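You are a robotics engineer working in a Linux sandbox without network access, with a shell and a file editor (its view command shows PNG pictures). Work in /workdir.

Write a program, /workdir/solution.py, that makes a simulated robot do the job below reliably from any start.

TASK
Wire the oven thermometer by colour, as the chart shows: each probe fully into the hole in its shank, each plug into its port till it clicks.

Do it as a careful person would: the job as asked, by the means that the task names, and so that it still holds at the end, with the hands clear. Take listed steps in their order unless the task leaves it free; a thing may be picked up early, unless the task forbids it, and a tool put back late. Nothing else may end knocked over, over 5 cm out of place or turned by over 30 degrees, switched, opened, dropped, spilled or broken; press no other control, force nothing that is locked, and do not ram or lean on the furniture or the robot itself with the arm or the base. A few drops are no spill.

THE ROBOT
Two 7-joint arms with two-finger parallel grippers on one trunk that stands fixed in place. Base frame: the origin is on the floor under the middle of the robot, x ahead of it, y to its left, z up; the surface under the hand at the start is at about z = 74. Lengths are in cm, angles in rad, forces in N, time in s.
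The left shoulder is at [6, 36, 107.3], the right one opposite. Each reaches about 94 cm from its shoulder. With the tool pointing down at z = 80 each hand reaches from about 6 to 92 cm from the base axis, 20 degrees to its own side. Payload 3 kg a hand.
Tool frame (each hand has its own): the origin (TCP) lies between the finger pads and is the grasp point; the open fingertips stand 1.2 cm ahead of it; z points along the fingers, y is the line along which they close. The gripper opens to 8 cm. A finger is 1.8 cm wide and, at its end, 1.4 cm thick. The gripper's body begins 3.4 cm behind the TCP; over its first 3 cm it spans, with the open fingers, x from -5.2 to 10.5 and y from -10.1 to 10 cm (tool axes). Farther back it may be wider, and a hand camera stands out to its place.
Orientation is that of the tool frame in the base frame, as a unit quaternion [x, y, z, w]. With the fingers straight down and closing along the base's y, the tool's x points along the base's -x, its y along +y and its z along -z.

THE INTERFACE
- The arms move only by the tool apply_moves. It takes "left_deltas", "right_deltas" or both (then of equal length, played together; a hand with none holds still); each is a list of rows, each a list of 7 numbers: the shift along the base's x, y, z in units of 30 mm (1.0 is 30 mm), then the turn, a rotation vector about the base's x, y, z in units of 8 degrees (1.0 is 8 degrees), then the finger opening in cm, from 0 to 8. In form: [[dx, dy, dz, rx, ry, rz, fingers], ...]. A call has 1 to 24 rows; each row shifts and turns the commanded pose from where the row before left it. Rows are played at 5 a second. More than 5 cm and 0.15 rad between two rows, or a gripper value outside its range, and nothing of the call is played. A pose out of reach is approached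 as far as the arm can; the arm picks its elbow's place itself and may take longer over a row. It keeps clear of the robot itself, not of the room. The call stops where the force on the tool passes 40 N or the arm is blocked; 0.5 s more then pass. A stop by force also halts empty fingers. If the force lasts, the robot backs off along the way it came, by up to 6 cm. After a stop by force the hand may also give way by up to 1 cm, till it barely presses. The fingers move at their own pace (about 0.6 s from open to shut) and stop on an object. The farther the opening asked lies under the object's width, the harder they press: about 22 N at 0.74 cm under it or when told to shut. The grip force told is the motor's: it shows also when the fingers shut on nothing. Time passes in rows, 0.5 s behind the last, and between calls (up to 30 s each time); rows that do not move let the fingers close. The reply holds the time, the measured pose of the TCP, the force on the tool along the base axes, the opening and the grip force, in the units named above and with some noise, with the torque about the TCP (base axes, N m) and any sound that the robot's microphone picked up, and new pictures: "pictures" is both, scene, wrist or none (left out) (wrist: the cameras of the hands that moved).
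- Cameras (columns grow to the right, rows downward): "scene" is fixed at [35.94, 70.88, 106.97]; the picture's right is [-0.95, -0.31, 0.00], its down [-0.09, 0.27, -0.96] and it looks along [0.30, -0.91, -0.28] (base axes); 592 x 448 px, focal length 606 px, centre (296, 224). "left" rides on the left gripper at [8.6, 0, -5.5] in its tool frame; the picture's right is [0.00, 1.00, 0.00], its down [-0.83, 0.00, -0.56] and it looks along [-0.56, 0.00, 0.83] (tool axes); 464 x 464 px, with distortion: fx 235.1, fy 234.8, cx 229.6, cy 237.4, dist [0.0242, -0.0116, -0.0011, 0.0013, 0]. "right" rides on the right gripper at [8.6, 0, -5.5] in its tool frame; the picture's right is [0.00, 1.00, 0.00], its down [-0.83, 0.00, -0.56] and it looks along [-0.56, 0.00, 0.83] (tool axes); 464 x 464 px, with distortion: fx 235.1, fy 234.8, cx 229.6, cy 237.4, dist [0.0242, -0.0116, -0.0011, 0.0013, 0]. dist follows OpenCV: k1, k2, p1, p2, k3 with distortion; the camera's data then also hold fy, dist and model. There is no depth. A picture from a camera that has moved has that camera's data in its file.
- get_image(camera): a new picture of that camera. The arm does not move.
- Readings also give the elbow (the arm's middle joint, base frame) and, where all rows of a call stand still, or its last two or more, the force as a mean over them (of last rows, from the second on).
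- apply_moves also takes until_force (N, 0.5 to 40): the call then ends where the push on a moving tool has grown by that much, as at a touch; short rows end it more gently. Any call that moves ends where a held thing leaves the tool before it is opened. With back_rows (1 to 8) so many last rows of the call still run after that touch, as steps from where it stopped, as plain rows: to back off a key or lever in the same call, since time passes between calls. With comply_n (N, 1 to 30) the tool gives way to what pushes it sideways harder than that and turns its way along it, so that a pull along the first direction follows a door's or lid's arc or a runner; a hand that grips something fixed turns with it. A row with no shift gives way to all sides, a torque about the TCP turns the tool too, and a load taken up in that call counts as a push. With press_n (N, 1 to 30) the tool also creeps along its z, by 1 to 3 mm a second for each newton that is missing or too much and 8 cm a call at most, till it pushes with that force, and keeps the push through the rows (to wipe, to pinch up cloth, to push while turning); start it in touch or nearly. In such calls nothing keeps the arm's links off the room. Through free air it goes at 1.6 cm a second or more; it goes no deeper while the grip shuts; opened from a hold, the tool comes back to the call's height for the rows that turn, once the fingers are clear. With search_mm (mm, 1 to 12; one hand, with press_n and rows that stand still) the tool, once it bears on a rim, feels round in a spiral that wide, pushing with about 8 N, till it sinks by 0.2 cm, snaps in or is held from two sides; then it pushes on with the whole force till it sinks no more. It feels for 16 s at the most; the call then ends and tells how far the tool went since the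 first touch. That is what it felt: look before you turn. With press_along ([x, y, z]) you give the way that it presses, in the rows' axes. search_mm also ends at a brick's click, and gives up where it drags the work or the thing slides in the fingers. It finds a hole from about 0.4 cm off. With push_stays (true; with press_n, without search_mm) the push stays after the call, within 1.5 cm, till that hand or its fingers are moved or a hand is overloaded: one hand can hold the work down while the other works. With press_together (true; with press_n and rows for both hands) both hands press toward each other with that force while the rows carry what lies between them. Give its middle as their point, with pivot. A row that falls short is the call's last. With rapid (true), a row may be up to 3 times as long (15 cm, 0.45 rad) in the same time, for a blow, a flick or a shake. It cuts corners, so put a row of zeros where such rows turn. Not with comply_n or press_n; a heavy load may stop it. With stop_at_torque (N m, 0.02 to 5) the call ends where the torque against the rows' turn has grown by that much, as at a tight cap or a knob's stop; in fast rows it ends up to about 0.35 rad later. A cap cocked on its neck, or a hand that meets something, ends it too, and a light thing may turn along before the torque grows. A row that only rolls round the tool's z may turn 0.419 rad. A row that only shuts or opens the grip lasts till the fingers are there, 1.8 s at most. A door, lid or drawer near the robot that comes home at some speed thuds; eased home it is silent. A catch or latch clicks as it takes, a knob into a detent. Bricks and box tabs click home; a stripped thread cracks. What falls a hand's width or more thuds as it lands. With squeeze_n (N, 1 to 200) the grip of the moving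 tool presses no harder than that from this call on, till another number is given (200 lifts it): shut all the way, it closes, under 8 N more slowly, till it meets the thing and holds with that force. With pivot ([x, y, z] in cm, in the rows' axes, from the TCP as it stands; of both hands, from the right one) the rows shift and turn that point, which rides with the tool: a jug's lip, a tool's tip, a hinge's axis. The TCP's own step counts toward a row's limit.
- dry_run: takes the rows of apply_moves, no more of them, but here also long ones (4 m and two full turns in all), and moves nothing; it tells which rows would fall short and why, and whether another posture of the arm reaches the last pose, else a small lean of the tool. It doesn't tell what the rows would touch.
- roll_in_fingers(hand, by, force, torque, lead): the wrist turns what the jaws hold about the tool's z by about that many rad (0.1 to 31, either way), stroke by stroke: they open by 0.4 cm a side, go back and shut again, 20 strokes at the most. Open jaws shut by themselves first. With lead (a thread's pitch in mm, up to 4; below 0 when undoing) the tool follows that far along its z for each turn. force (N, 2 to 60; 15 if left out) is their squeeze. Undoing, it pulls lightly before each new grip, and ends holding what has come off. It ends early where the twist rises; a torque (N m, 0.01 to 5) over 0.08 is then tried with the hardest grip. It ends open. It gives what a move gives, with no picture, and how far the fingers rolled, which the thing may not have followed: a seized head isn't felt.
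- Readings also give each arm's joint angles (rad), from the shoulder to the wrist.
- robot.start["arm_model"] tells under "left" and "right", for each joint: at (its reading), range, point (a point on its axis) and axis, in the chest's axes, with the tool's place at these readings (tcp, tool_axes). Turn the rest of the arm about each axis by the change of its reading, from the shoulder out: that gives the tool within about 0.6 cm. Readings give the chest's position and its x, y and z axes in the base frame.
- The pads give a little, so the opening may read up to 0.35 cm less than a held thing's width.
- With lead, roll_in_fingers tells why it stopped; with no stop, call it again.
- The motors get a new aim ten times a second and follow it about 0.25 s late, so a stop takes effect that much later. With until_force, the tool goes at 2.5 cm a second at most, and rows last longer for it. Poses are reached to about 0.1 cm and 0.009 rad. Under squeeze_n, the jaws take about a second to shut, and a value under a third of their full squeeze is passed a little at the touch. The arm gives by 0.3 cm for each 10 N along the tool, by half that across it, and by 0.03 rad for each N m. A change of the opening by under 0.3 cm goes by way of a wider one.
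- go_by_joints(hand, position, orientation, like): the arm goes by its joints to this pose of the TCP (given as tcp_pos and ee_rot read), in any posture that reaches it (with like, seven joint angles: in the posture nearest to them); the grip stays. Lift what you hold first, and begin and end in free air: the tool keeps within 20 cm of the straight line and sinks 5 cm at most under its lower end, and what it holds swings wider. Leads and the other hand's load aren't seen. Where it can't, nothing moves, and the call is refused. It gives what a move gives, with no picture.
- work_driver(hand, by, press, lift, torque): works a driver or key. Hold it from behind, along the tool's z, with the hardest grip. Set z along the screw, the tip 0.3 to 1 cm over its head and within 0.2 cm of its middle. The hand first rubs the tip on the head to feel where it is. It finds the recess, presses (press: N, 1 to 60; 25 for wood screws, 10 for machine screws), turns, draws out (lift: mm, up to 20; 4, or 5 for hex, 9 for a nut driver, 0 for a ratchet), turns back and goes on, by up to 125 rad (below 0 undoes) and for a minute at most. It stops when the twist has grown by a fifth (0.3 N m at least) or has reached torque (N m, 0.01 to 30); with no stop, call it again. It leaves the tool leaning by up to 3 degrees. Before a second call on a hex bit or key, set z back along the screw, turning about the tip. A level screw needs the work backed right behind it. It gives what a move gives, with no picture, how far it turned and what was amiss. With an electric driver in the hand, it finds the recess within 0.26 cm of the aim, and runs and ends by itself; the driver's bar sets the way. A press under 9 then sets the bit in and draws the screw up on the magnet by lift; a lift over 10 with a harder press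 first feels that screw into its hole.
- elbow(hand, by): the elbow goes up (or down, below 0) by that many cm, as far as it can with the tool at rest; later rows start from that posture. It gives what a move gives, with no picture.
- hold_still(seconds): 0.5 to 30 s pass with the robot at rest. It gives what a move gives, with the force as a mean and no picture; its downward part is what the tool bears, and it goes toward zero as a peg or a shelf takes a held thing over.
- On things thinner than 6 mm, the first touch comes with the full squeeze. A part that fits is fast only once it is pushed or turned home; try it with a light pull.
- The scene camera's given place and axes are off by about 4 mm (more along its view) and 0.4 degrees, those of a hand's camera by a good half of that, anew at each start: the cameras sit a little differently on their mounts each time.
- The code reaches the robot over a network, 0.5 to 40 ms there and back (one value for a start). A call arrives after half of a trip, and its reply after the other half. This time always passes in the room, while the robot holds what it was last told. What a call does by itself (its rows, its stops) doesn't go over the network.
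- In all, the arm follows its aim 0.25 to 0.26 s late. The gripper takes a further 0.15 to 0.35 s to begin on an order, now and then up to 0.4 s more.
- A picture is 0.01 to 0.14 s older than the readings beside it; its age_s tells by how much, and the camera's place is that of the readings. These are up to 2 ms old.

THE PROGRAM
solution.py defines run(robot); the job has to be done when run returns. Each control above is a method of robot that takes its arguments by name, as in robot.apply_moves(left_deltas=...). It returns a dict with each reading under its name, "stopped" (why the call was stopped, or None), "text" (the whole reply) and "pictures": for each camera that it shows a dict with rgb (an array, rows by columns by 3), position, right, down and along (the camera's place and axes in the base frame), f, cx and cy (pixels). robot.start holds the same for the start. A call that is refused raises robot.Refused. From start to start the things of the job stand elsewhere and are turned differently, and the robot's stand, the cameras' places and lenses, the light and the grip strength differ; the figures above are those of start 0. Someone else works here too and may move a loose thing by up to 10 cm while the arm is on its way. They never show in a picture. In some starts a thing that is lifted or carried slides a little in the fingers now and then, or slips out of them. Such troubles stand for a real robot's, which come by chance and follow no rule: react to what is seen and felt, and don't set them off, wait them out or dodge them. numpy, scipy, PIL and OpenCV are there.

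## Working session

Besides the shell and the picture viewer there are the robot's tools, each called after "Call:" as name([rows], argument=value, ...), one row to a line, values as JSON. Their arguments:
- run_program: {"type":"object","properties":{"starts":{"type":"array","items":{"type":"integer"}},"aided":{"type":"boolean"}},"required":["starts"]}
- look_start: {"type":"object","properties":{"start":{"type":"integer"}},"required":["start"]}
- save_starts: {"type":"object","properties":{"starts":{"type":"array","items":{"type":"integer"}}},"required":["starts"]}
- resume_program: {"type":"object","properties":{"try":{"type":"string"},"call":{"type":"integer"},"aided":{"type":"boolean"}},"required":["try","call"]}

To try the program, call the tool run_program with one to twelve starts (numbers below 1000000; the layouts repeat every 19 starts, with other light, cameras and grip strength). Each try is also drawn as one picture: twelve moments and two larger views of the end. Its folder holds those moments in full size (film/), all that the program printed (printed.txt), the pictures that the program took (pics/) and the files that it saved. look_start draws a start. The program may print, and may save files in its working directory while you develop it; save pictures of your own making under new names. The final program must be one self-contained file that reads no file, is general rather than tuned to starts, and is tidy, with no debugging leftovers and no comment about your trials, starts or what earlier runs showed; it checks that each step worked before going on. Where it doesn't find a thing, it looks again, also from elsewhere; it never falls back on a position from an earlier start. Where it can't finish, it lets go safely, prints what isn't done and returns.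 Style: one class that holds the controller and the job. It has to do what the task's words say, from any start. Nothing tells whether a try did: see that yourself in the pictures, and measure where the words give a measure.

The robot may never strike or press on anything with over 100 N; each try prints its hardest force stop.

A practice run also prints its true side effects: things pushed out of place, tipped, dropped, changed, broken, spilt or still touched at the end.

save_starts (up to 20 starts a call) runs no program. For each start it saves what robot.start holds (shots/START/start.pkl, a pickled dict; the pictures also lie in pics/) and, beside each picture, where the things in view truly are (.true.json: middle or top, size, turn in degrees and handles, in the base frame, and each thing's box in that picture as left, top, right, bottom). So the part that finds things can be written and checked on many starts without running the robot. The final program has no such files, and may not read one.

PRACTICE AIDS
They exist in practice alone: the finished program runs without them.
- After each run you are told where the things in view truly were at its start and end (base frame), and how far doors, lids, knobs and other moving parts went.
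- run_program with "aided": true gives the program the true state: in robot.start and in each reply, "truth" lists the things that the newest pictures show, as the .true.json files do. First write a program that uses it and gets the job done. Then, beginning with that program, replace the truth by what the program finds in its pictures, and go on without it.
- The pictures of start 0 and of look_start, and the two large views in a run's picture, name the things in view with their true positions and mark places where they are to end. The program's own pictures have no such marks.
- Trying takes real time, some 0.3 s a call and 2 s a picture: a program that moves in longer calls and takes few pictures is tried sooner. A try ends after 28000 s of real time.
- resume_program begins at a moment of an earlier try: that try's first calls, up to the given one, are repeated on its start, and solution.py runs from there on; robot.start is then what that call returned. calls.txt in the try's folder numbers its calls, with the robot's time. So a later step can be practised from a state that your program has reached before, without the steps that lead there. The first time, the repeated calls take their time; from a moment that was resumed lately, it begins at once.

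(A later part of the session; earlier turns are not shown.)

```bash
cd /workdir && sed -n 720,1090p src/d_job.py
```

```text
                    return held
                laid, failed = None, True
            else:
                sprung = np.clip(1.3 * wrapped(yaw_of(peg.way) - yaw_of(laid.way)), -60, 60) if laid else 0.0
                laid, failed = self.relocate(hand, peg, view, peg.shoulder, 8 if crowded else 3, sprung), False
        return None

    def uncover(self, hand, colour, kind):
        """Draws leads away by a loose end where their cords lie or arch around this socket, so that its peg neither
        pinches nor pins them. A red cord is not told from the meat."""
        socket = self.socket(colour, kind)
        ends = [(owner, other, next(end for end in KINDS if (other, end) not in self.seated))
                for owner, colours in self.shares() for other in colours
                if other != colour and (other, "plug") not in self.seated and (other, kind) != ("red", "probe")]
        for _ in range(3 if ends else 0):
            self.opening[hand] = 8.0
            view = self.look_at(hand, socket, 0, -20, 22)
            over = [end for end in ends if cord_over(view, end[1], socket, self.BARE[kind])]
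            dev("uncover", colour, over)  # DEV
            peg, view = self.sight(*over[0], None) if over else (None, None)
            if peg is None:
                break
            if kind == "probe":
                self.relocate(over[0][0], peg, view, socket, distance(socket, peg.shoulder) + 8)
            else:
                self.relocate(over[0][0], peg, view, peg.shoulder, 12)

    def spread(self, hand, colour):
        """Moves a plug away that lies so near its probe's hole that the slack of the cord would come down on it."""
        hole, plug = self.holes[colour], self.lying.get((colour, "plug"))
        if plug and distance(plug.shoulder, hole) < 17:
            plug, view = self.sight(hand, colour, "plug", plug)
            dev("spread", colour)  # DEV
            if plug:
                self.relocate(hand, plug, view, hole, 23)

    # -------------------------------------------------------------------------------------------- setting in

    def over_socket(self, held, yaw, height):
        """The pose that holds the peg upright with its tip this high over its socket."""
        tilt = float(np.clip(np.degrees(np.arctan2(held.way[0], held.way[2])), self.LEAN - 12, self.LEAN + 5))
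        return self.socket(held.colour, held.kind) + UP * height - tool_axes(yaw, tilt) @ tip_of(held), yaw, tilt

    def tip_offset(self, hand, held):
        """Where the held peg's tip is, seen from its socket."""
        return self.tcp(hand) + self.axes(hand) @ tip_of(held) - self.socket(held.colour, held.kind)

    def is_outer_probe(self, peg):
        return peg.kind == "probe" and any(peg.colour == colours[1] for _, colours in self.shares())

    def way_in(self, hand, held):
        """The heading with which the peg is best set in; the course on which it comes (None: that heading), and
        lengths for this last stretch.

        A cord arches the way the fingers point and trails along the course, or toward its plug. So a probe comes down
        a long lane that slants in from the hand's own side, with the fingers pointing farther outward: its cord passes
        beside the hole. An inner probe comes from nearer the front, so that the outer one keeps its cord from the
        bones; where the other inner one stands, there is no room to turn the fingers outward."""
        side, ahead = SIDE[hand], yaw_of(self.tin()[1])
        if held.kind == "plug":
            return -62 * side, None, [5]
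        if self.is_outer_probe(held):
            plug = self.lying.get((held.colour, "plug"))
            bearing = abs(yaw_of(plug.shoulder - self.holes[held.colour])) if plug else 135
            return ahead + np.clip(bearing - 122, -5, 22) * side, ahead - 55 * side, [13, 9, 5]
        cramped = (dict(self.shares())[other_hand(hand)][0], "probe") in self.seated
        return ahead + (-5 if cramped else 22) * side, ahead - 22 * side, [19, 15, 11, 5]

    def approach(self, hand, held, best, course=None, lanes=(0,)):
        """Takes the lowest clear way to over the socket, with a roomy heading near the best one that lets the hand
        get away again. Gives that heading, or None if the peg didn't get there."""
        options, yaws = [], best + np.arange(-54, 60, 6)
        for yaw in yaws[yaws * SIDE[hand] < self.ACROSS]:
            seat = self.over_socket(held, yaw, -METAL[held.kind])
            body = seat[0] + BODY_POINTS @ tool_axes(*seat[1:]).T
            options.append((abs(yaw - best) / 40 - 2 * min(self.known_distance(body).min(), 1.0), yaw, seat))
        options.sort(key=lambda option: option[0])
        for (_, yaw, seat), lane in itertools.product(options[:10], lanes):
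            hover = self.over_socket(held, yaw, self.HOVER)
            gate = hover[0] - heading(yaw if course is None else course) * lane, *hover[1:]
            for height in np.linspace(hover[0][2] + 0.5, max(hover[0][2] + 0.5, self.table + 17.5), 4):
                path = [at_height(self.pose(hand), height), at_height(gate, height)]
                if self.room_between(*path, held) > 2:
                    break
            if self.reaches(hand, [*path, hover, seat, drawn_back(seat), self.high(drawn_back(seat))]):
                dev("carry", height - self.table, yaw, lane)  # DEV
                arrived = self.move(hand, *path, hover, step=2.2)
                return yaw if arrived and self.reading[hand + "_grip_width"] > 0.9 else None
        return None

    def shed_cord(self, hand, held, yaw, view):
        """Gets the peg's own cord clear of the socket, where the grip would pinch it: by turning the hand, and with an
        outer probe by coming in anew. Gives the heading, or None if the peg was lost, and the hand's newest view."""
        socket = self.socket(held.colour, held.kind)
        aside = cord_aside(view, held.colour, socket)
        if self.is_outer_probe(held):
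            side, ahead = SIDE[hand], yaw_of(self.tin()[1])
            gap = 1.45
            ways = [(yaw + turn * side, ahead - slant * side, [14, 10, 6]) for turn, slant in ((18, 60), (32, 85))]
        else:
            side = 1 if aside > 0 else -1
            gap = 0.95
            ways = [(yaw + 18 * (side * wanted - aside),) for wanted in (2.1, 3.1, -2.1)]
        tried = [(abs(aside), yaw)]
        for way in ways:
            if tried[-1][0] < gap:
                yaw = self.approach(hand, held, *way)
                if yaw is None:
                    return None, view
                view = self.look(hand)
                tried.append((abs(cord_aside(view, held.colour, socket)), yaw))
                dev("shed", tried)  # DEV
        return (yaw, view) if max(tried) == tried[-1] else (self.approach(hand, held, max(tried)[1]), self.look(hand))

    def draw_out(self, hand, held):
        """Lifts the peg a little; draws a probe forward, out from under any cord that lies across its own."""
        start = at_height(self.pose(hand), self.tcp(hand)[2] + 1.8)
        ends = [(start[0] - heading(start[1]) * far, *start[1:]) for far in (7, 5, 3) if held.kind == "probe"]
        clear = (end for end in ends
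                 if self.within_arm(hand, self.high(end)) and self.room_between(start, end, held) > 0.5)
        self.move(hand, start, *itertools.islice(clear, 1), step=1.0)

    def side_view(self, hand, held):
        """A view of the held peg from the side, taken by the other hand, which then goes away again; or None."""
        watcher = other_hand(hand)
        target = self.tcp(hand) + self.axes(hand) @ held.shoulder
        holder = hand_points(self.pose(hand), 2 * RADIUS)
        start = self.pose(watcher)
        self.opening[watcher] = 8.0
        for turn, away in itertools.product((115, 102, 125, 90, 78, 68), (26, 29, 32)):
            yaw = self.pose(hand)[1] + turn * SIDE[hand]
            rise = np.radians(min({"probe": 22, "plug": 13}[held.kind], turn - 60))
            eye = target + away * (UP * np.sin(rise) - heading(yaw) * np.cos(rise))
            pose = eye - tool_axes(yaw, 24) @ CAMERA_PLACE, yaw, 24
            path = [self.high(pose), pose]
            way = [between(start, path[0], share) for share in np.linspace(0, 1, 8)] + [pose]
            gap = min(cdist(hand_points(on_way, 8), holder).min() for on_way in way)
            if gap > 3.5 and self.clearance(pose, 8, held) > 2 and self.reaches(watcher, path):
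                dev("watch", away, turn, gap)  # DEV
                view = self.look(watcher) if self.move(watcher, *path) else None
                self.park(watcher)
                return view
        dev("no watcher")  # DEV
        return None

    def refit_held(self, hand, own, aside, held):
        """How the peg lies in the fingers now, or None if it has slipped too far to be set in."""
        tcp, axes = self.tcp(hand), self.axes(hand)
        before = changed(held, shoulder=tcp + axes @ held.shoulder, way=axes @ held.way)
        aside and dev_watch(self, hand, held)  # DEV
        peg = aside and fit_held(own, aside, before)
        dev("fitheld", peg and (peg.rating, peg.outline, np.degrees(np.arcsin(np.cross(before.way, peg.way) @ axes[:, 1])), (tip_of(peg) - tip_of(before)) @ np.column_stack([np.cross(axes[:, 1], UP), axes[:, 1], UP]), dev_error(peg)))  # DEV
        if peg and peg.rating > 0.4 and peg.outline > 0.08:
            turn = np.degrees(distance(peg.way, before.way))
            way = unit(before.way + trust(turn, {"probe": 1, "plug": 4}[held.kind]) * (peg.way - before.way))
            peg = changed(peg, way=way, shoulder=peg.shoulder + (peg.way - way) * METAL[held.kind] / 2)
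        else:
            peg = refine_peg([own], before, [(before.way, np.zeros(3))], 0.4)
        held = in_tool(peg, tcp, axes)
        pitch = np.degrees(np.arctan2(held.way[0], held.way[2]))
        behind = held.shoulder @ held.way
        dev("held", peg.rating, pitch, behind, self.reading[hand + "_grip_width"])  # DEV
        return held if peg.rating > 0.08 and -14 < pitch - self.LEAN < 9 and behind > 1.55 else None

    def recheck_socket(self, view, colour, kind, least, error):
        """Corrects the socket's place if the view, with its usual error, shows it this clearly; tells if it did."""
        known = self.socket(colour, kind)
        place, quality = fit_hole(view, known, 1.2) if kind == "probe" else fit_disc(view, colour, known)
        dev("socket", quality, place - known)  # DEV
        if quality > least:
            known += (place - known) * trust(distance(place, known), error)
        return quality > least

    def aim(self, hand, held, yaw):
        """Brings the tip to just over its socket; tells whether it got there without touching anything."""
        place, yaw, tilt = self.over_socket(held, yaw, 0.3)
        if not self.move(hand, (place + UP * 0.3, yaw, tilt), step=0.5, until_force=4):
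            return False
        for _ in range(3):
            self.move(hand, (place, yaw, tilt), until_force=4)
            if np.linalg.norm(self.tip_offset(hand, held)[:2]) < 0.03:
                break
        dev("aimed", self.tip_offset(hand, held))  # DEV
        return True

    def push(self, hand, deep, force, step=0.2):
        """Goes down by at most this much, till the tool pushes with this force; tells whether it met that force."""
        self.shift(hand, -UP * deep, step=step, until_force=float(max(force - self.force(hand)[2], 2)))
        return bool(self.reading["stopped"])

    def enter(self, hand, held, feel):
        """Lowers the tip into its socket, feeling round by this many mm if it meets the rim; tells whether it is in."""
        probe = held.kind == "probe"
        self.push(hand, self.tip_offset(hand, held)[2] + 1.4, 6 if probe else 3, 0.15)
        depth = -self.tip_offset(hand, held)[2]
        dev("met", self.tip_offset(hand, held)[:2], depth, self.force(hand))  # DEV
        if depth > (0.9 if probe else 0.36):
            return True
        if feel and depth > -0.2:
            self.rest(hand, 5, press_n=13, press_along=[0, 0, -1], search_mm=feel)
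            dev("searched", self.tip_offset(hand, held)[:2], -self.tip_offset(hand, held)[2], self.snapped, self.force(hand))  # DEV
        return self.snapped or (1.0 if probe else 0.55) < -self.tip_offset(hand, held)[2] < METAL[held.kind] + 0.5

    def press_home(self, hand, held):
        """Presses the peg down till it snaps in, at last with a higher grip; tells whether it is in its socket.
        One that slides in lightly and then balks just short of its seat may have a cord under it, and does not count
        as surely home."""
        def short():
            return self.tip_offset(hand, held)[2] + METAL[held.kind]

        resisted = balked = False
        for attempt, force in enumerate((15, 21, 26)):
            if short() > (0.15 if self.snapped else -0.85) and not (self.snapped and resisted):
                resisted = self.push(hand, short() + 0.9, force) or self.force(hand)[2] > 4
                balked |= attempt == 0 and not self.snapped and 0.12 < short() < 0.32
                dev("pushed", self.tip_offset(hand, held)[:2], -self.tip_offset(hand, held)[2], self.snapped, self.force(hand))  # DEV
        if resisted and not self.snapped:
            self.ease_off(hand)
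            self.grip(hand, 2.0)
            self.shift(hand, UP * 0.6)
            self.grip(hand, 0.0)
            self.push(hand, 1.6, 26)
            dev("regripped", self.tip_offset(hand, held), self.snapped, self.force(hand))  # DEV
        if resisted or self.snapped:
            self.seated[held.colour, held.kind] = self.snapped and short() < 0.15 and not balked
            self.socket(held.colour, held.kind)[:2] += self.tip_offset(hand, held)[:2]
        return resisted or self.snapped

    def set_in(self, hand, held):
        """Carries the held peg to its socket and presses it in; tells whether it is in."""
        self.draw_out(hand, held)
        self.snapped = False
        colour, kind = held.colour, held.kind
        feels = {"probe": [0, 0, 0, 2], "plug": [3, 4, 4]}[kind]
        way, placed = self.way_in(hand, held), False
        while feels:
            yaw = self.approach(hand, held, *way)
            if yaw is None:
                break
            own, aside = self.look(hand), self.side_view(hand, held)
            held = self.refit_held(hand, own, aside, held)
            yaw, own = self.shed_cord(hand, held, yaw, own) if held else (None, own)
            if yaw is None:
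                break
            seen = (self.recheck_socket(own, colour, kind, 0.7, 0.045)
                    or aside is not None and self.recheck_socket(aside, colour, kind, 0.6, 0.2)
                    or self.recheck_socket(own, colour, kind, 0.5, 0.2))
            if not (seen or placed):
                way, placed = self.way_in(hand, held), True
                if not self.check_sockets(hand, [(colour, kind)]):
                    break
            elif self.aim(hand, held, yaw) and self.enter(hand, held, feels[0]) and self.press_home(hand, held):
                return True
            else:
                self.shift(hand, UP * (self.HOVER - self.tip_offset(hand, held)[2]), step=1.0)
                way, placed, feels = way[:1], False, feels[1:]
        return False

    def ease_off(self, hand):
        """Gives way till the hand no longer presses on anything."""
        for _ in range(3):
            self.rest(hand, 2)
            dev("ease", self.force(hand))  # DEV
            if np.linalg.norm(self.force(hand)) < 3:
                break
            axes = self.axes(hand)
            give = axes @ (self.force(hand) @ axes * [0.015, 0.015, 0.03])
            self.send(hand, [[*map(float, give / 3), 0.0, 0.0, 0.0, self.opening[hand]]])

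    def let_go(self, hand):
        """Leaves the seated peg backward along the fingers."""
        self.ease_off(hand)
        self.grip(hand, 2.3)
        self.move(hand, drawn_back(self.pose(hand)), step=1.2)

    def put_down(self, hand):
        """Lays what the hand holds flat again, in a free place near where it was."""
        if self.holds(hand):
            places = self.free_places(hand, self.taken)
            place, yaw, tilt = self.take_pose(places[0][1] if places else self.taken)
            self.travel(hand, (place + UP * 5, yaw, tilt), step=2.0)
            self.lower(hand, (place + UP * 0.05, yaw, tilt), 2.0)
        self.back_away(hand)

    # ------------------------------------------------------------------------------------------ the whole job

    def connect(self, hand, colour, kind):
        self.uncover(hand, colour, kind)
        if kind == "probe":
            self.spread(hand, colour)
        held = self.fetch(hand, colour, kind)
        if held is None:
            return
        self.taken = self.lying.pop((colour, kind))
        if self.set_in(hand, held):
            self.let_go(hand)
        else:
            self.put_down(hand)
        dev("RESULT", colour, kind, (colour, kind) in self.seated, bool(self.seated.get((colour, kind))))  # DEV

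    def shares(self):
        """Each hand with its two colours, the inner one first."""
        order = sorted(COLOURS, key=lambda colour: self.holes[colour][1])
        return ("left", order[2:]), ("right", order[1::-1])

    def wire(self):
        """Sets in the pegs that are still loose: the probes from the outside inward, then the plugs the other way."""
        for kind, (hand, colours) in itertools.product(KINDS, self.shares()):
            loose = [colour for colour in colours if (colour, kind) not in self.seated]
            if loose and self.seated:
                self.opening[hand] = 8.0
                self.check_sockets(hand, [(colour, kind) for colour in loose])
            for colour in loose[::-1] if kind == "probe" else loose:
                for _ in range(3):
                    if (colour, kind) not in self.seated and (kind == "probe" or (colour, "probe") in self.seated):
                        self.connect(hand, colour, kind)

    def review(self):
        """Looks whether the pegs stand in their sockets. Counts those as loose again whose sockets show empty."""
        unseen = set(self.seated)
        for yaw, hand in itertools.product((-15, -45, 15), HANDS[::-1]):
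            if unseen:
                self.opening[hand] = 8.0
                middle, back = self.row()
                view = self.look_at(hand, middle + back * 4 + UP * 2, yaw * SIDE[hand], 22, 29)
                unseen = {key for key in unseen if not stands(view, *key, self.socket(*key))}
                dev("review", sorted(unseen))  # DEV
        for key in unseen:
            if self.recheck_socket(self.look_at("left", self.socket(*key), 0, -5, 22), *key, HOLE_MATCH, 0.2):
                del self.seated[key]
        return unseen

    def report(self, unseen):
        faults = []
        for kind, colour in itertools.product(KINDS, COLOURS):
            if (colour, kind) not in self.seated:
                faults.append(f"the {colour} {kind} is not in")
            elif not self.seated[colour, kind]:
                faults.append(f"the {colour} {kind} is in, but may not be fully home")
            elif (colour, kind) in unseen:
                faults.append(f"the {colour} {kind} snapped home, but was not seen standing at the end")
        print("Not done: " + "; ".join(faults) + "." if faults else "Done: all four probes and plugs are in.")

    def work(self):
        if not (self.find_thermometer() and any(self.calibrate() for _ in range(3))):
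            print("Not done: the thermometer and the shanks were not found; nothing was wired.")
            return
        unseen = set()
        try:
            for _ in range(2):
                self.wire()
                unseen = self.review()
                if len(self.seated) == len(KINDS) * len(COLOURS):
                    break
        except self.robot.Refused as refusal:
            print("The robot refused a move:", refusal)
            for hand in HANDS:
                self.put_down(hand)
        for hand in HANDS:
            self.park(hand)
        self.report(unseen)


def run(robot):
    Wiring(robot).work()
```

Call:
run_program(starts=[247,249,266,268,232,233,234,235,236,237,238,239])

```text
start 247: the program ran to its end; ended at 527 s after 300 calls; force stops 0; side effects: none; picture: runs/036_start247/film.png
truly, at the start (base frame, cm): red probe lead middle [61.5, 17.1, 74.2]; red plug middle [48.8, 21.0, 74.6], turned 59.0 degrees; red probe middle [48.1, 16.7, 74.6], turned 59.0 degrees; yellow probe lead middle [62.1, 10.2, 74.2]; yellow plug middle [48.6, 10.1, 74.6], turned 79.0 degrees; yellow probe middle [49.4, 5.9, 74.6], turned 79.0 degrees; green probe lead middle [68.5, -29.7, 74.2]; green plug middle [56.8, -20.8, 74.6], turned 60.0 degrees; green probe middle [56.2, -25.0, 74.6], turned 60.0 degrees; blue probe lead middle [59.6, -25.8, 74.5]; blue plug middle [45.6, -29.5, 74.6], turned 110.0 degrees; blue probe middle [48.5, -32.7, 74.6], turned 110.0 degrees; oven thermometer middle [58.2, -5.6, 75.6], turned -94.0 degrees; blue-tied lamb shank middle [73.5, -15.2, 77.2], turned -4.0 degrees; green-tied lamb shank middle [74.0, -8.5, 77.2], turned -4.0 degrees; yellow-tied lamb shank middle [74.5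, -1.7, 77.2], turned -4.0 degrees
truly, at the end (base frame, cm): red probe lead middle [66.5, 7.4, 80.2]; red plug middle [60.1, -1.0, 78.3], turned -2.0 degrees; red probe middle [71.9, 5.2, 80.6], turned 108.0 degrees; yellow probe lead middle [66.2, 1.0, 79.8]; yellow plug middle [60.0, -4.1, 78.3], turned -70.0 degrees; yellow probe middle [71.4, -1.5, 80.6], turned 107.0 degrees; green probe lead middle [69.0, -14.5, 82.3]; green plug middle [59.8, -7.2, 78.3], turned 62.0 degrees; green probe middle [70.8, -8.3, 80.6], turned 91.0 degrees; blue probe lead middle [65.1, -14.4, 79.9]; blue plug middle [59.6, -10.4, 78.3], turned -25.0 degrees; blue probe middle [70.4, -15.1, 80.6], turned 63.0 degrees; green tea towel middle [43.8, -59.1, 76.0], its own corners [[44.5, -44.9, 74.1], [36.2, -58.8, 74.1], [53.3, -67.8, 74.1], [47.0, -51.0, 74.3]], 23% lying open; goat cheese round middle [71.8, 40.3, 75.7], turned -120.0 degrees; slate board middle [68.5, 43.7, 74.3], turned -90.0 degrees; serving tray middle [70.5, -57.5, 75.2], turned -90.0 degrees
Done: all four probes and plugs are in.

start 249: the program ran to its end; ended at 526 s after 291 calls; force stops 0; side effects: none; picture: runs/036_start249/film.png
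truly, at the start (base frame, cm): red probe lead middle [56.5, 25.4, 74.5]; red plug middle [43.8, 31.5, 74.6], turned 64.0 degrees; red probe middle [43.5, 27.2, 74.6], turned 64.0 degrees; yellow probe lead middle [68.1, 36.1, 74.2]; yellow plug middle [54.2, 31.3, 74.6], turned 116.0 degrees; yellow probe middle [57.4, 28.4, 74.6], turned 116.0 degrees; green probe lead middle [56.6, -14.3, 74.2]; green plug middle [41.9, -15.2, 74.6], turned 101.0 degrees; green probe middle [44.2, -18.8, 74.6], turned 101.0 degrees; blue probe lead middle [68.4, -24.2, 74.2]; blue plug middle [54.9, -18.1, 74.6], turned 73.0 degrees; blue probe middle [55.3, -22.4, 74.6], turned 73.0 degrees; red tomato half middle [53.5, 50.3, 75.7], turned 90.0 degrees; yellow tomato half middle [60.1, 50.3, 75.7], turned 90.0 degrees; red-tied lamb shank middle [69.1, 15.6, 77.2], turned 1.0 degrees; oven thermometer middle [54.5, 8.4, 75.6], turned -88.0 degrees
truly, at the end (base frame, cm): red probe lead middle [65.3, 19.0, 80.5]; red plug middle [55.8, 13.2, 78.3], turned 30.0 degrees; red probe middle [66.0, 15.4, 80.6], turned 111.0 degrees; yellow probe lead middle [63.9, 10.2, 81.6]; yellow plug middle [55.9, 10.1, 78.3], turned -153.0 degrees; yellow probe middle [66.1, 8.6, 80.6], turned 113.0 degrees; green probe lead middle [62.9, 1.9, 81.4]; green plug middle [56.1, 7.0, 78.3], turned -29.0 degrees; green probe middle [66.2, 1.8, 80.9], turned 98.0 degrees; blue probe lead middle [63.9, -6.2, 80.8]; blue plug middle [56.2, 3.9, 78.3], turned 126.0 degrees; blue probe middle [66.3, -5.0, 80.6], turned 77.0 degrees; red tomato half middle [53.5, 50.3, 75.7], turned 90.0 degrees; slate board middle [63.5, 53.7, 74.3], turned -90.0 degrees; blue-tied lamb shank middle [69.4, -4.9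, 77.2], turned 1.0 degrees; green tea towel middle [38.8, -49.1, 76.0], its own corners [[39.5, -34.9, 74.1], [31.2, -48.7, 74.1], [48.4, -57.7, 74.1], [42.0, -41.0, 74.3]], 23% lying open
Not done: the green probe is in, but may not be fully home; the yellow plug is in, but may not be fully home.

start 266: the program ran to its end; ended at 923 s after 508 calls; force stops 0; side effects: none; picture: runs/036_start266/film.png
truly, at the start (base frame, cm): red probe lead middle [61.5, 17.1, 74.2]; red plug middle [48.8, 21.0, 74.6], turned 59.0 degrees; red probe middle [48.1, 16.7, 74.6], turned 59.0 degrees; yellow probe lead middle [62.1, 10.2, 74.2]; yellow plug middle [48.6, 10.1, 74.6], turned 79.0 degrees; yellow probe middle [49.4, 5.9, 74.6], turned 79.0 degrees; green probe lead middle [68.5, -29.7, 74.2]; green plug middle [56.8, -20.8, 74.6], turned 60.0 degrees; green probe middle [56.2, -25.0, 74.6], turned 60.0 degrees; blue probe lead middle [59.6, -25.8, 74.5]; blue plug middle [45.6, -29.5, 74.6], turned 110.0 degrees; blue probe middle [48.5, -32.7, 74.6], turned 110.0 degrees; red-tied lamb shank middle [75.0, 5.1, 77.2], turned -4.0 degrees; red tomato half middle [58.5, 40.3, 75.7], turned 90.0 degrees; oven thermometer middle [58.2, -5.6, 75.6], turned -94.0 degrees; yellow tomato half middle [65.1, 40.3, 75.7], turned 90.0 degrees
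truly, at the end (base frame, cm): red probe lead middle [66.5, 7.2, 80.2]; red plug middle [60.1, -1.1, 78.3], turned 1.0 degrees; red probe middle [71.9, 5.4, 80.6], turned 109.0 degrees; yellow probe lead middle [66.3, 1.3, 79.8]; yellow plug middle [59.9, -4.2, 78.3], turned -62.0 degrees; yellow probe middle [71.4, -1.4, 80.6], turned 109.0 degrees; green probe lead middle [69.9, -14.3, 82.0]; green plug middle [59.8, -7.3, 78.3], turned 63.0 degrees; green probe middle [70.8, -8.3, 80.6], turned 88.0 degrees; blue probe lead middle [70.1, -16.9, 81.1]; blue plug middle [59.6, -10.4, 78.3], turned 88.0 degrees; blue probe middle [70.3, -15.0, 80.6], turned 65.0 degrees; red tomato half middle [58.5, 40.3, 75.7], turned 90.0 degrees; yellow tomato half middle [65.1, 40.3, 75.7], turned 90.0 degrees; yellow tomato half middle [58.5, 47.1, 75.7], turned 90.0 degrees; green tea towel middle [43.8, -59.1, 76.0], its own corners [[44.5, -44.9, 74.1], [36.2, -58.8, 74.1], [53.3, -67.8, 74.1], [47.0, -51.0, 74.3]], 23% lying open
Done: all four probes and plugs are in.

start 268: the program ran to its end; ended at 609 s after 336 calls; force stops 0; side effects: none; picture: runs/036_start268/film.png
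truly, at the start (base frame, cm): red probe lead middle [56.5, 25.4, 74.5]; red plug middle [43.8, 31.5, 74.6], turned 64.0 degrees; red probe middle [43.5, 27.2, 74.6], turned 64.0 degrees; yellow probe lead middle [68.1, 36.1, 74.2]; yellow plug middle [54.2, 31.3, 74.6], turned 116.0 degrees; yellow probe middle [57.4, 28.4, 74.6], turned 116.0 degrees; green probe lead middle [56.6, -14.3, 74.2]; green plug middle [41.9, -15.2, 74.6], turned 101.0 degrees; green probe middle [44.2, -18.8, 74.6], turned 101.0 degrees; blue probe lead middle [68.4, -24.2, 74.2]; blue plug middle [54.9, -18.1, 74.6], turned 73.0 degrees; blue probe middle [55.3, -22.4, 74.6], turned 73.0 degrees; blue-tied lamb shank middle [69.5, -4.8, 77.2], turned 1.0 degrees; green-tied lamb shank middle [69.3, 2.0, 77.2], turned 1.0 degrees; oven thermometer middle [54.5, 8.4, 75.6], turned -88.0 degrees; red tomato half middle [53.5, 50.3, 75.7], turned 90.0 degrees
truly, at the end (base frame, cm): red probe lead middle [65.9, 19.1, 80.2]; red plug middle [56.0, 13.4, 78.3], turned 0.0 degrees; red probe middle [66.0, 15.4, 80.6], turned 114.0 degrees; yellow probe lead middle [64.4, 10.6, 81.7]; yellow plug middle [56.2, 10.3, 78.3], turned -152.0 degrees; yellow probe middle [66.1, 8.6, 80.6], turned 113.0 degrees; green probe lead middle [63.9, 3.0, 80.1]; green plug middle [56.3, 7.2, 78.3], turned 65.0 degrees; green probe middle [66.2, 1.9, 80.6], turned 96.0 degrees; blue probe lead middle [65.1, -5.6, 81.0]; blue plug middle [56.4, 4.1, 78.3], turned 63.0 degrees; blue probe middle [66.3, -5.0, 80.6], turned 79.0 degrees; yellow tomato half middle [60.1, 50.3, 75.7], turned 90.0 degrees; goat cheese round middle [66.8, 50.3, 75.7], turned -120.0 degrees; slate board middle [63.5, 53.7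, 74.3], turned -90.0 degrees; blue-tied lamb shank middle [69.4, -4.8, 77.2], turned 1.0 degrees
Done: all four probes and plugs are in.

start 232: the program ran to its end; ended at 571 s after 320 calls; force stops 0; side effects: none; picture: runs/036_start232/film.png
truly, at the start (base frame, cm): red probe lead middle [73.7, 31.7, 74.2]; red plug middle [59.1, 32.3, 74.6], turned 92.0 degrees; red probe middle [61.0, 28.4, 74.6], turned 108.0 degrees; yellow probe lead middle [64.8, 23.6, 74.2]; yellow plug middle [51.0, 18.6, 74.6], turned 118.0 degrees; yellow probe middle [54.2, 15.7, 74.6], turned 118.0 degrees; green probe lead middle [55.2, -20.2, 74.2]; green plug middle [43.2, -11.8, 74.6], turned 63.0 degrees; green probe middle [42.7, -16.1, 74.6], turned 62.0 degrees; blue probe lead middle [55.4, -35.1, 74.2]; blue plug middle [42.5, -27.9, 74.6], turned 68.0 degrees; blue probe middle [42.5, -32.2, 74.6], turned 68.0 degrees; red-tied lamb shank middle [69.3, 11.3, 77.2], turned 0.0 degrees; blue-tied lamb shank middle [69.3, -9.1, 77.2], turned 0.0 degrees; red tomato half middle [53.5, 45.3, 75.7], turned 90.0 degrees; yellow-tied lamb shank middle [69.3, 4.5, 77.2], turned 0.0 degrees
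truly, at the end (base frame, cm): red probe lead middle [64.9, 11.9, 80.5]; red plug middle [56.4, 2.9, 78.3], turned -42.0 degrees; red probe middle [66.2, 11.3, 80.6], turned 85.0 degrees; yellow probe lead middle [65.2, 8.7, 82.9]; yellow plug middle [56.5, -0.1, 78.3], turned -64.0 degrees; yellow probe middle [66.2, 4.4, 80.6], turned 110.0 degrees; green probe lead middle [64.4, -8.2, 84.3]; green plug middle [56.5, -3.3, 78.4], turned 63.0 degrees; green probe middle [66.2, -2.3, 80.6], turned 94.0 degrees; blue probe lead middle [65.9, -11.7, 80.0]; blue plug middle [56.5, -6.4, 78.3], turned -27.0 degrees; blue probe middle [66.2, -9.1, 80.6], turned 68.0 degrees; yellow tomato half middle [60.1, 45.3, 75.7], turned 90.0 degrees; goat cheese round middle [66.8, 45.3, 75.7], turned -120.0 degrees; slate board middle [63.5, 48.7, 74.3], turned -90.0 degrees; green tea towel middle [38.8, -54.1, 76.0], its own corners [[39.5, -39.9, 74.1], [31.2, -53.7, 74.1], [48.4, -62.7, 74.1], [42.0, -46.0, 74.3]], 23% lying open
Done: all four probes and plugs are in.

start 233: the program ran to its end; ended at 566 s after 317 calls; force stops 0; side effects: none; picture: runs/036_start233/film.png
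truly, at the start (base frame, cm): red probe lead middle [69.0, 34.6, 74.2]; red plug middle [54.3, 32.4, 74.6], turned 122.0 degrees; red probe middle [57.8, 29.8, 74.6], turned 122.0 degrees; yellow probe lead middle [61.5, 19.4, 74.2]; yellow plug middle [48.7, 24.5, 74.6], turned 59.0 degrees; yellow probe middle [48.1, 20.2, 74.6], turned 59.0 degrees; green probe lead middle [64.7, -19.2, 74.3]; green plug middle [50.2, -16.1, 74.6], turned 89.0 degrees; green probe middle [51.8, -20.2, 74.6], turned 89.0 degrees; blue probe lead middle [63.7, -20.9, 74.3]; blue plug middle [50.6, -27.0, 74.6], turned 109.0 degrees; blue probe middle [53.6, -29.6, 74.6], turned 123.0 degrees; yellow tomato half middle [60.1, 45.3, 75.7], turned 90.0 degrees; goat cheese round middle [66.8, 45.3, 75.7], turned -120.0 degrees; red tomato half middle [53.5, 45.3, 75.7], turned 90.0 degrees; red-tied lamb shank middle [69.4, 12.1, 77.2], turned 1.0 degrees
truly, at the end (base frame, cm): red probe lead middle [64.9, 12.7, 80.1]; red plug middle [55.7, 4.1, 78.3], turned 29.0 degrees; red probe middle [66.2, 11.9, 80.6], turned 93.0 degrees; yellow probe lead middle [63.4, 6.2, 83.0]; yellow plug middle [56.0, 1.0, 78.3], turned -78.0 degrees; yellow probe middle [66.3, 5.1, 80.6], turned 113.0 degrees; green probe lead middle [65.9, -8.2, 81.6]; green plug middle [56.3, -2.1, 78.4], turned 61.0 degrees; green probe middle [66.3, -1.7, 80.6], turned 95.0 degrees; blue probe lead middle [66.3, -11.0, 80.7]; blue plug middle [56.6, -5.2, 78.3], turned 154.0 degrees; blue probe middle [66.6, -8.5, 80.6], turned 83.0 degrees; red tomato half middle [53.5, 45.3, 75.7], turned 90.0 degrees; yellow tomato half middle [60.1, 45.3, 75.7], turned 90.0 degrees; goat cheese round middle [66.8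, 45.3, 75.7], turned -120.0 degrees; yellow tomato half middle [53.5, 52.1, 75.7], turned 90.0 degrees
Done: all four probes and plugs are in.

start 234: the program ran to its end; ended at 515 s after 296 calls; force stops 0; side effects: none; picture: runs/036_start234/film.png
truly, at the start (base frame, cm): red probe lead middle [67.9, 28.3, 74.2]; red plug middle [53.2, 26.0, 74.6], turned 120.0 degrees; red probe middle [56.6, 23.2, 74.6], turned 120.0 degrees; yellow probe lead middle [64.3, 9.2, 74.2]; yellow plug middle [51.6, 9.8, 74.6], turned 68.0 degrees; yellow probe middle [51.6, 5.5, 74.6], turned 68.0 degrees; green probe lead middle [65.2, -27.9, 74.4]; green plug middle [51.9, -22.7, 74.6], turned 71.0 degrees; green probe middle [52.1, -27.0, 74.6], turned 71.0 degrees; blue probe lead middle [75.2, -29.3, 74.2]; blue plug middle [61.1, -27.4, 74.6], turned 122.0 degrees; blue probe middle [64.6, -30.0, 74.6], turned 122.0 degrees; red tomato half middle [63.5, 40.3, 75.7], turned 90.0 degrees; oven thermometer middle [63.1, -4.3, 75.6], turned -91.0 degrees; yellow tomato half middle [70.1, 40.3, 75.7], turned 90.0 degrees; yellow tomato half middle [63.5, 47.1, 75.7], turned 90.0 degrees
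truly, at the end (base frame, cm): red probe lead middle [74.0, 7.5, 80.1]; red plug middle [65.0, 0.3, 78.3], turned -64.0 degrees; red probe middle [76.9, 4.9, 80.6], turned 107.0 degrees; yellow probe lead middle [72.2, 3.9, 80.0]; yellow plug middle [64.9, -2.8, 78.3], turned 25.0 degrees; yellow probe middle [76.7, -1.9, 80.6], turned 111.0 degrees; green probe lead middle [74.0, -11.9, 80.6]; green plug middle [64.8, -5.9, 78.3], turned 63.0 degrees; green probe middle [76.4, -8.7, 80.6], turned 2.0 degrees; blue probe lead middle [72.3, -17.6, 80.4]; blue plug middle [64.7, -9.0, 78.3], turned 151.0 degrees; blue probe middle [76.2, -15.6, 80.6], turned 70.0 degrees; red tomato half middle [63.5, 40.3, 75.7], turned 90.0 degrees; yellow tomato half middle [70.1, 40.3, 75.7], turned 90.0 degrees; green tea towel middle [48.8, -59.1, 76.0], its own corners [[49.5, -44.9, 74.1], [41.2, -58.7, 74.1], [58.4, -67.7, 74.1], [52.0, -51.0, 74.3]], 23% lying open; goat cheese round middle [76.8, 40.3, 75.7], turned -120.0 degrees
Not done: the yellow plug is in, but may not be fully home.

start 235: the program ran to its end; ended at 610 s after 344 calls; force stops 0; side effects: none; picture: runs/036_start235/film.png
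truly, at the start (base frame, cm): red probe lead middle [61.9, 24.0, 74.2]; red plug middle [47.0, 23.3, 74.6], turned 114.0 degrees; red probe middle [50.1, 20.2, 74.6], turned 114.0 degrees; yellow probe lead middle [59.6, 5.7, 74.2]; yellow plug middle [48.3, 5.8, 74.6], turned 61.0 degrees; yellow probe middle [47.7, 1.6, 74.6], turned 61.0 degrees; green probe lead middle [66.2, -28.0, 74.2]; green plug middle [51.6, -26.4, 74.6], turned 91.0 degrees; green probe middle [53.3, -30.4, 74.6], turned 91.0 degrees; blue probe lead middle [72.2, -37.3, 74.2]; blue plug middle [57.5, -38.3, 74.6], turned 101.0 degrees; blue probe middle [59.8, -41.9, 74.6], turned 101.0 degrees; blue-tied lamb shank middle [69.7, -18.9, 77.2], turned 3.0 degrees; yellow tomato half middle [60.1, 35.3, 75.7], turned 90.0 degrees; red tomato half middle [53.5, 35.3, 75.7], turned 90.0 degrees; goat cheese round middle [66.8, 35.3, 75.7], turned -120.0 degrees
truly, at the end (base frame, cm): red probe lead middle [63.4, 3.0, 80.2]; red plug middle [54.7, -6.3, 78.3], turned -151.0 degrees; red probe middle [65.3, 1.0, 80.6], turned 103.0 degrees; yellow probe lead middle [59.0, -2.3, 80.1]; yellow plug middle [54.7, -9.4, 78.3], turned 28.0 degrees; yellow probe middle [65.8, -5.6, 80.6], turned 121.0 degrees; green probe lead middle [66.1, -18.0, 81.9]; green plug middle [54.7, -12.5, 78.3], turned -27.0 degrees; green probe middle [66.2, -12.4, 80.6], turned 99.0 degrees; blue probe lead middle [65.4, -18.6, 80.9]; blue plug middle [54.7, -15.6, 78.3], turned -118.0 degrees; blue probe middle [66.4, -19.2, 80.6], turned 80.0 degrees; red tomato half middle [53.5, 35.3, 75.7], turned 90.0 degrees; yellow tomato half middle [60.1, 35.3, 75.7], turned 90.0 degrees; goat cheese round middle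 [66.8, 35.3, 75.7], turned -120.0 degrees; yellow tomato half middle [53.5, 42.1, 75.7], turned 90.0 degrees
Done: all four probes and plugs are in.

start 236: the program ran to its end; ended at 601 s after 345 calls; force stops 0; side effects: none; picture: runs/036_start236/film.png
truly, at the start (base frame, cm): red probe lead middle [59.7, 35.0, 74.2]; red plug middle [44.9, 33.8, 74.6], turned 116.0 degrees; red probe middle [48.1, 30.9, 74.6], turned 116.0 degrees; yellow probe lead middle [61.7, 22.7, 74.2]; yellow plug middle [47.0, 22.5, 74.6], turned 98.0 degrees; yellow probe middle [49.1, 18.8, 74.6], turned 98.0 degrees; green probe lead middle [57.0, -14.0, 74.2]; green plug middle [43.9, -7.4, 74.6], turned 88.0 degrees; green probe middle [45.4, -11.4, 74.6], turned 88.0 degrees; blue probe lead middle [57.4, -29.8, 74.2]; blue plug middle [44.6, -22.4, 74.6], turned 67.0 degrees; blue probe middle [44.5, -26.7, 74.6], turned 67.0 degrees; blue-tied lamb shank middle [68.0, -9.6, 77.2], turned 1.0 degrees; green-tied lamb shank middle [67.9, -2.8, 77.2], turned 1.0 degrees; oven thermometer middle [52.4, 2.6, 75.6], turned -88.0 degrees; yellow tomato half middle [60.1, 45.3, 75.7], turned 90.0 degrees
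truly, at the end (base frame, cm): red probe lead middle [63.7, 13.6, 80.2]; red plug middle [54.0, 7.4, 78.3], turned -152.0 degrees; red probe middle [64.5, 10.7, 80.6], turned 102.0 degrees; yellow probe lead middle [65.4, 6.5, 80.9]; yellow plug middle [54.1, 4.3, 78.3], turned -148.0 degrees; yellow probe middle [64.6, 3.9, 80.6], turned 113.0 degrees; green probe lead middle [62.8, -7.0, 84.5]; green plug middle [54.3, 1.2, 78.3], turned 62.0 degrees; green probe middle [64.8, -2.9, 80.6], turned 96.0 degrees; blue probe lead middle [63.6, -8.9, 81.0]; blue plug middle [54.4, -1.9, 78.3], turned -28.0 degrees; blue probe middle [64.8, -9.8, 80.6], turned 68.0 degrees; red tomato half middle [53.5, 45.3, 75.7], turned 90.0 degrees; yellow tomato half middle [60.1, 45.3, 75.7], turned 90.0 degrees; yellow tomato half middle [53.5, 52.1, 75.7], turned 90.0 degrees; goat cheese round middle [66.8, 45.3, 75.7], turned -120.0 degrees
Done: all four probes and plugs are in.

start 237: the program ran to its end; ended at 630 s after 352 calls; force stops 0; side effects: none; picture: runs/036_start237/film.png
truly, at the start (base frame, cm): red probe lead middle [76.8, 25.2, 74.2]; red plug middle [62.0, 25.4, 74.6], turned 96.0 degrees; red probe middle [64.1, 21.6, 74.6], turned 96.0 degrees; yellow probe lead middle [66.6, 13.4, 74.2]; yellow plug middle [53.7, 17.1, 74.6], turned 61.0 degrees; yellow probe middle [53.2, 12.8, 74.6], turned 61.0 degrees; green probe lead middle [59.4, -18.5, 74.3]; green plug middle [46.9, -14.1, 74.6], turned 120.0 degrees; green probe middle [50.3, -16.7, 74.6], turned 120.0 degrees; blue probe lead middle [60.9, -37.6, 74.2]; blue plug middle [48.8, -30.0, 74.6], turned 55.0 degrees; blue probe middle [47.8, -34.2, 74.6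], turned 55.0 degrees; red tomato half middle [53.5, 40.3, 75.7], turned 90.0 degrees; red-tied lamb shank middle [68.8, 6.5, 77.2], turned 1.0 degrees; yellow tomato half middle [60.1, 40.3, 75.7], turned 90.0 degrees; blue-tied lamb shank middle [69.2, -13.9, 77.2], turned 1.0 degrees
truly, at the end (base frame, cm): red probe lead middle [64.5, 6.7, 81.4]; red plug middle [54.7, 1.1, 78.3], turned -62.0 degrees; red probe middle [65.6, 6.5, 80.6], turned 87.0 degrees; yellow probe lead middle [61.0, 4.4, 79.8]; yellow plug middle [54.8, -2.0, 78.3], turned -60.0 degrees; yellow probe middle [65.8, -0.4, 80.6], turned 114.0 degrees; green probe lead middle [62.8, -11.5, 81.5]; green plug middle [55.0, -5.1, 78.3], turned 154.0 degrees; green probe middle [65.9, -7.2, 80.6], turned 96.0 degrees; blue probe lead middle [65.0, -14.9, 80.4]; blue plug middle [55.2, -8.2, 78.3], turned 62.0 degrees; blue probe middle [66.0, -14.2, 80.6], turned 73.0 degrees; red tomato half middle [53.5, 40.3, 75.7], turned 90.0 degrees; yellow tomato half middle [60.1, 40.3, 75.7], turned 90.0 degrees; yellow tomato half middle [53.5, 47.1, 75.7], turned 90.0 degrees; goat cheese round middle [66.8, 40.3, 75.7], turned -120.0 degrees
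Done: all four probes and plugs are in.

start 238: the program ran to its end; ended at 517 s after 288 calls; force stops 0; side effects: none; picture: runs/036_start238/film.png
truly, at the start (base frame, cm): red probe lead middle [60.3, 32.9, 74.2]; red plug middle [47.5, 40.2, 74.6], turned 67.0 degrees; red probe middle [47.5, 35.9, 74.6], turned 67.0 degrees; yellow probe lead middle [59.3, 24.2, 74.3]; yellow plug middle [46.0, 24.2, 74.6], turned 89.0 degrees; yellow probe middle [47.6, 20.1, 74.6], turned 89.0 degrees; green probe lead middle [62.7, -5.2, 74.2]; green plug middle [48.0, -5.8, 74.6], turned 116.0 degrees; green probe middle [51.2, -8.7, 74.6], turned 116.0 degrees; blue probe lead middle [63.0, -13.3, 74.2]; blue plug middle [48.3, -14.2, 74.6], turned 101.0 degrees; blue probe middle [50.6, -17.8, 74.6], turned 101.0 degrees; blue-tied lamb shank middle [73.4, 0.4, 77.2], turned -5.0 degrees; oven thermometer middle [58.2, 11.0, 75.6], turned -90.0 degrees; serving tray middle [70.5, -42.5, 75.2], turned -90.0 degrees; green-tied lamb shank middle [74.1, 7.2, 77.2], turned -5.0 degrees
truly, at the end (base frame, cm): red probe lead middle [67.8, 22.6, 80.0]; red plug middle [59.9, 15.6, 78.3], turned -63.0 degrees; red probe middle [72.2, 20.9, 80.6], turned 105.0 degrees; yellow probe lead middle [69.2, 15.1, 81.2]; yellow plug middle [59.9, 12.4, 78.3], turned -61.0 degrees; yellow probe middle [71.6, 14.2, 80.6], turned 97.0 degrees; green probe lead middle [68.2, 2.8, 84.0]; green plug middle [59.9, 9.4, 78.3], turned 58.0 degrees; green probe middle [70.9, 7.4, 80.6], turned 89.0 degrees; blue probe lead middle [68.9, -1.4, 80.1]; blue plug middle [59.8, 6.2, 78.3], turned -26.0 degrees; blue probe middle [70.4, 0.7, 80.6], turned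 62.0 degrees; red tomato half middle [58.5, 55.3, 75.7], turned 90.0 degrees; yellow tomato half middle [65.1, 55.3, 75.7], turned 90.0 degrees; goat cheese round middle [71.8, 55.3, 75.7], turned -120.0 degrees; green tea towel middle [43.8, -44.1, 76.0], its own corners [[44.5, -29.9, 74.1], [36.2, -43.8, 74.1], [53.3, -52.8, 74.1], [47.0, -36.0, 74.3]], 23% lying open
Done: all four probes and plugs are in.

start 239: the program ran to its end; ended at 588 s after 327 calls; force stops 0; side effects: none; picture: runs/036_start239/film.png
truly, at the start (base frame, cm): red probe lead middle [53.4, 22.8, 74.2]; red plug middle [41.7, 21.5, 74.6], turned 68.0 degrees; red probe middle [41.7, 17.2, 74.6], turned 68.0 degrees; yellow probe lead middle [68.0, 23.8, 74.2]; yellow plug middle [53.3, 25.2, 74.6], turned 92.0 degrees; yellow probe middle [55.1, 21.2, 74.6], turned 92.0 degrees; green probe lead middle [52.3, -12.4, 74.2]; green plug middle [39.4, -5.3, 74.6], turned 86.0 degrees; green probe middle [40.7, -9.4, 74.6], turned 86.0 degrees; blue probe lead middle [56.9, -34.5, 74.2]; blue plug middle [44.0, -27.3, 74.6], turned 68.0 degrees; blue probe middle [44.0, -31.6, 74.6], turned 68.0 degrees; blue-tied lamb shank middle [67.9, -10.7, 77.2], turned -3.0 degrees; red-tied lamb shank middle [69.1, 9.7, 77.2], turned -3.0 degrees; yellow-tied lamb shank middle [68.7, 2.9, 77.2], turned -3.0 degrees; green-tied lamb shank middle [68.3, -3.9, 77.2], turned -3.0 degrees
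truly, at the end (base frame, cm): red probe lead middle [59.6, 12.5, 79.8]; red plug middle [54.0, 3.4, 78.3], turned 30.0 degrees; red probe middle [66.0, 9.8, 80.6], turned 108.0 degrees; yellow probe lead middle [63.9, 3.4, 80.0]; yellow plug middle [53.8, 0.3, 78.3], turned 136.0 degrees; yellow probe middle [65.6, 3.0, 80.6], turned 110.0 degrees; green probe lead middle [60.8, -7.5, 82.0]; green plug middle [53.6, -2.8, 78.3], turned 69.0 degrees; green probe middle [65.2, -3.8, 80.6], turned 89.0 degrees; blue probe lead middle [63.4, -12.7, 80.1]; blue plug middle [53.4, -5.9, 78.3], turned 63.0 degrees; blue probe middle [64.8, -10.6, 80.6], turned 65.0 degrees; red tomato half middle [53.5, 45.3, 75.7], turned 90.0 degrees; yellow tomato half middle [60.1, 45.3, 75.7], turned 90.0 degrees; slate board middle [63.5, 48.7, 74.3], turned -90.0 degrees; green tea towel middle [38.8, -54.1, 76.0], its own corners [[39.5, -39.9, 74.1], [31.2, -53.7, 74.1], [48.4, -62.7, 74.1], [42.0, -46.0, 74.3]], 23% lying open
Done: all four probes and plugs are in.
```

```bash
cd /workdir; cat tools/odd.sh; tools/odd.sh 036 | cut -c1-220 | head -90
```

```text
#!/bin/bash
# odd.sh RUN: unusual events per start
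cd /workdir; for d in runs/$(printf %03d $1)_*; do echo "== ${d#*start} met $(grep -c ' met ' $d/dev.txt) reloc $(grep -c relocate $d/dev.txt)"; grep -h "shed (\|no watcher\|uncover.*((\|spread\|STOP\|stopped\|HEARD\|MOVED\|failed\|CAUGHT\|mistaken\|no plan\|regripped\|RESULT.*False\|Error\|review ((" $d/dev.txt | cut -c1-100; done
== 200 met 9 reloc 1
== 201 met 8 reloc 5
== 202 met 13 reloc 4
== 203 met 10 reloc 5
[29 60s] uncover red ((left yellow probe))
[178 320s] spread green
[221 399s] shed ((0.10 5.04) (0.60 -18.96))
[224 401s] shed ((0.10 5.04) (0.60 -18.96) (0.60 -18.96))
[227 403s] shed ((0.10 5.04) (0.60 -18.96) (0.60 -18.96) (0.30 14.64))
[343 606s] RESULT green plug False False
== 204 met 8 reloc 3
== 205 met 8 reloc 1
== 206 met 9 reloc 7
== 207 met 11 reloc 7
[119 210s] RESULT yellow probe False False
[140 247s] take failed [-0.12  0.03  0.22] 2.47
[430 745s] review ((red probe))
== 208 met 9 reloc 6
[212 393s] mistaken yellow plug [65.94 44.66 74.63] 0.61
[277 517s] RESULT red plug False False
== 209 met 9 reloc 5
== 210 met 9 reloc 4
[150 272s] shed ((0.80 -9.34) (inf -27.34))
[193 349s] uncover yellow ((right green plug))
== 211 met 8 reloc 2
[79 145s] shed ((0.80 23.07) (0.40 46.47))
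[82 147s] shed ((0.80 23.07) (0.40 46.47) (inf 64.47))
```

```bash
cd /workdir && cat tools/brief.py | head -40; python tools/brief.py 036 249 200 | head -120
```

```text
import sys,glob,re
for d in sorted(glob.glob(f'/workdir/runs/{int(sys.argv[1]):03d}_*')):
    if len(sys.argv)>2 and not d.endswith('start'+sys.argv[2]): continue
    print('==',d.split('/')[-1]); row=[]
    for l in open(d+'/dev.txt'):
        l=l.rstrip(); k=l.split()[2] if l.startswith('[') and len(l.split())>2 else ''
        n=re.findall(r'-?\d+\.?\d*',l.split('] ',1)[-1]); c=l.split()[0][1:] if l else ''
        if k=='found': w=l.split(); row.append(f"{c}:{w[3][0]}{w[4][1]} {w[6]}"+(' CROWD' if max(map(float,re.search(r'crowding \[(.*?)\]',l).group(1).split()))>.4 else '')+(' NOTFLAT' if 'flat False' in l else ''))
        elif k=='relocate': row.append('reloc'+('' if ' True ' in l else 'FAIL')+n[-1])
        elif k=='took': row.append(f'took{n[0]}')
        elif k=='held': row.append(f'p{float(n[1])-45:+.1f}b{n[2]}')
        elif k=='fitheld': row.append('fit'+(f'{n[0]}/{n[1]}/{n[2]}' if n else 'None'))
        elif k=='watch': row.append(f'W{n[0]}/{abs(float(n[1])):.0f}/{float(n[2]):.0f}')
        elif k=='aimed': row.append(f'aim{(float(n[0])**2+float(n[1])**2)**.5:.2f}')
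        elif k=='ahead': row.append(f'{c}:AHEAD'+(f'{float(n[0]):.1f}({float(n[1]):.0f},{float(n[2]):.0f})' if n else 'None'))
        elif k=='socket': row.append(f'sock{n[0]}/{(float(n[1])**2+float(n[2])**2)**.5:.2f}')
        elif k=='met': row.append(f'met{n[2]}')
        elif k in('searched','pushed','pressed'): row.append(f'{k[:4]}({(float(n[0])**2+float(n[1])**2)**.5:.2f},{n[2]},{float(n[-1]):.0f}N)')
        elif k=='RESULT': print(' '.join(row),l.split()[1],'' if l.endswith('True True') else 'FAILED '+l[-12:]); row=[]
        elif k in('fit','crowding','posture'): pass
        elif k in('lift','carry'): row.append(k[0].upper()+'/'.join('%.0f'%float(x) for x in n))
        elif k=='ease': row.append('e%.0f'%sum(float(x)**2 for x in n)**.5)
        elif k=='calibrated': print('table',n[0])
        elif k=='trace': row.append(f'T{n[2]}' if float(n[0])>.73 else 'T-')
        elif k=='uncover': row.append('' if l.endswith('()') else '<'+l+'>')
        elif k=='depth': row.append('depth')
        else: row.append('<'+l[:int(sys.argv[3]) if len(sys.argv)>3 else 130]+'>')
    print(' '.join(row))
== 036_start249
table 74.01
 34:rr 0.96 took1.16 C17/23/13 W29/78/4 fit0.49/0.48/1.09 p+0.7b2.81 T- sock0.90/0.02 aim0.01 met1.28 push(0.04,3.47,2N) e1 106s] 
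 61:yr 0.97 took1.18 C17/23/19 W29/78/4 fit0.58/0.50/1.96 p+1.6b3.06 T2. sock0.91/0.03 aim0.03 met1.38 push(0.04,3.61,1N) e1 157s] 
 93:br 0.73 took1.18 C17/-12/13 W29/90/6 fit0.64/0.18/1.48 p+1.0b3.01 T- sock0.88/0.02 aim0.05 met1.29 push(0.14,3.65,1N) e1 218s] 
 123:gr 0.93 reloc1.15 L2 135:gr 0.97 took1.17 C17/6/19 W29/102/6 fit0.69/0.50/0.81 p+0.4b3.05 T- sock0.90/0.03 aim0.01 met1.40 push(0.03,3.41,5N) e5 e2 292s] FAILED e True False
 169:yl 0.98 took1.19 C11/-62/5 W26/115/6 fit0.54/0.44/2.81 p+1.0b1.78 T- sock0.90/0.07 aim0.09 met0.43 push(0.06,1.25,1N) e1 346s] FAILED g True False
 197:rl 0.84 reloc1.13 L2 209:rl 0.91 took1.16 C11/-62/5 W26/115/6 fit0.58/0.62/1.48 p+0.6b1.92 T- sock1.00/0.06 aim0.03 met0.17 sear(0.05,1.39,1N) e0 414s] 
 241:gl 0.96 took1.16 C11/62/5 W26/115/6 fit0.50/0.50/0.49 p+0.1b1.96 T- sock1.00/0.04 aim0.03 met0.23 sear(0.30,1.45,-1N) e3 477s] 
266:bl 0.85 took1.26 C11/62/5 W26/115/6 fit0.50/0.28/-1.32 p+0.2b1.82 T- sock1.00/0.19 aim0.09 met0.39 push(0.01,1.35,-1N) e1 518s] 
<[290 522s] review ()> <[291 526s] end cpu 14.21>
```

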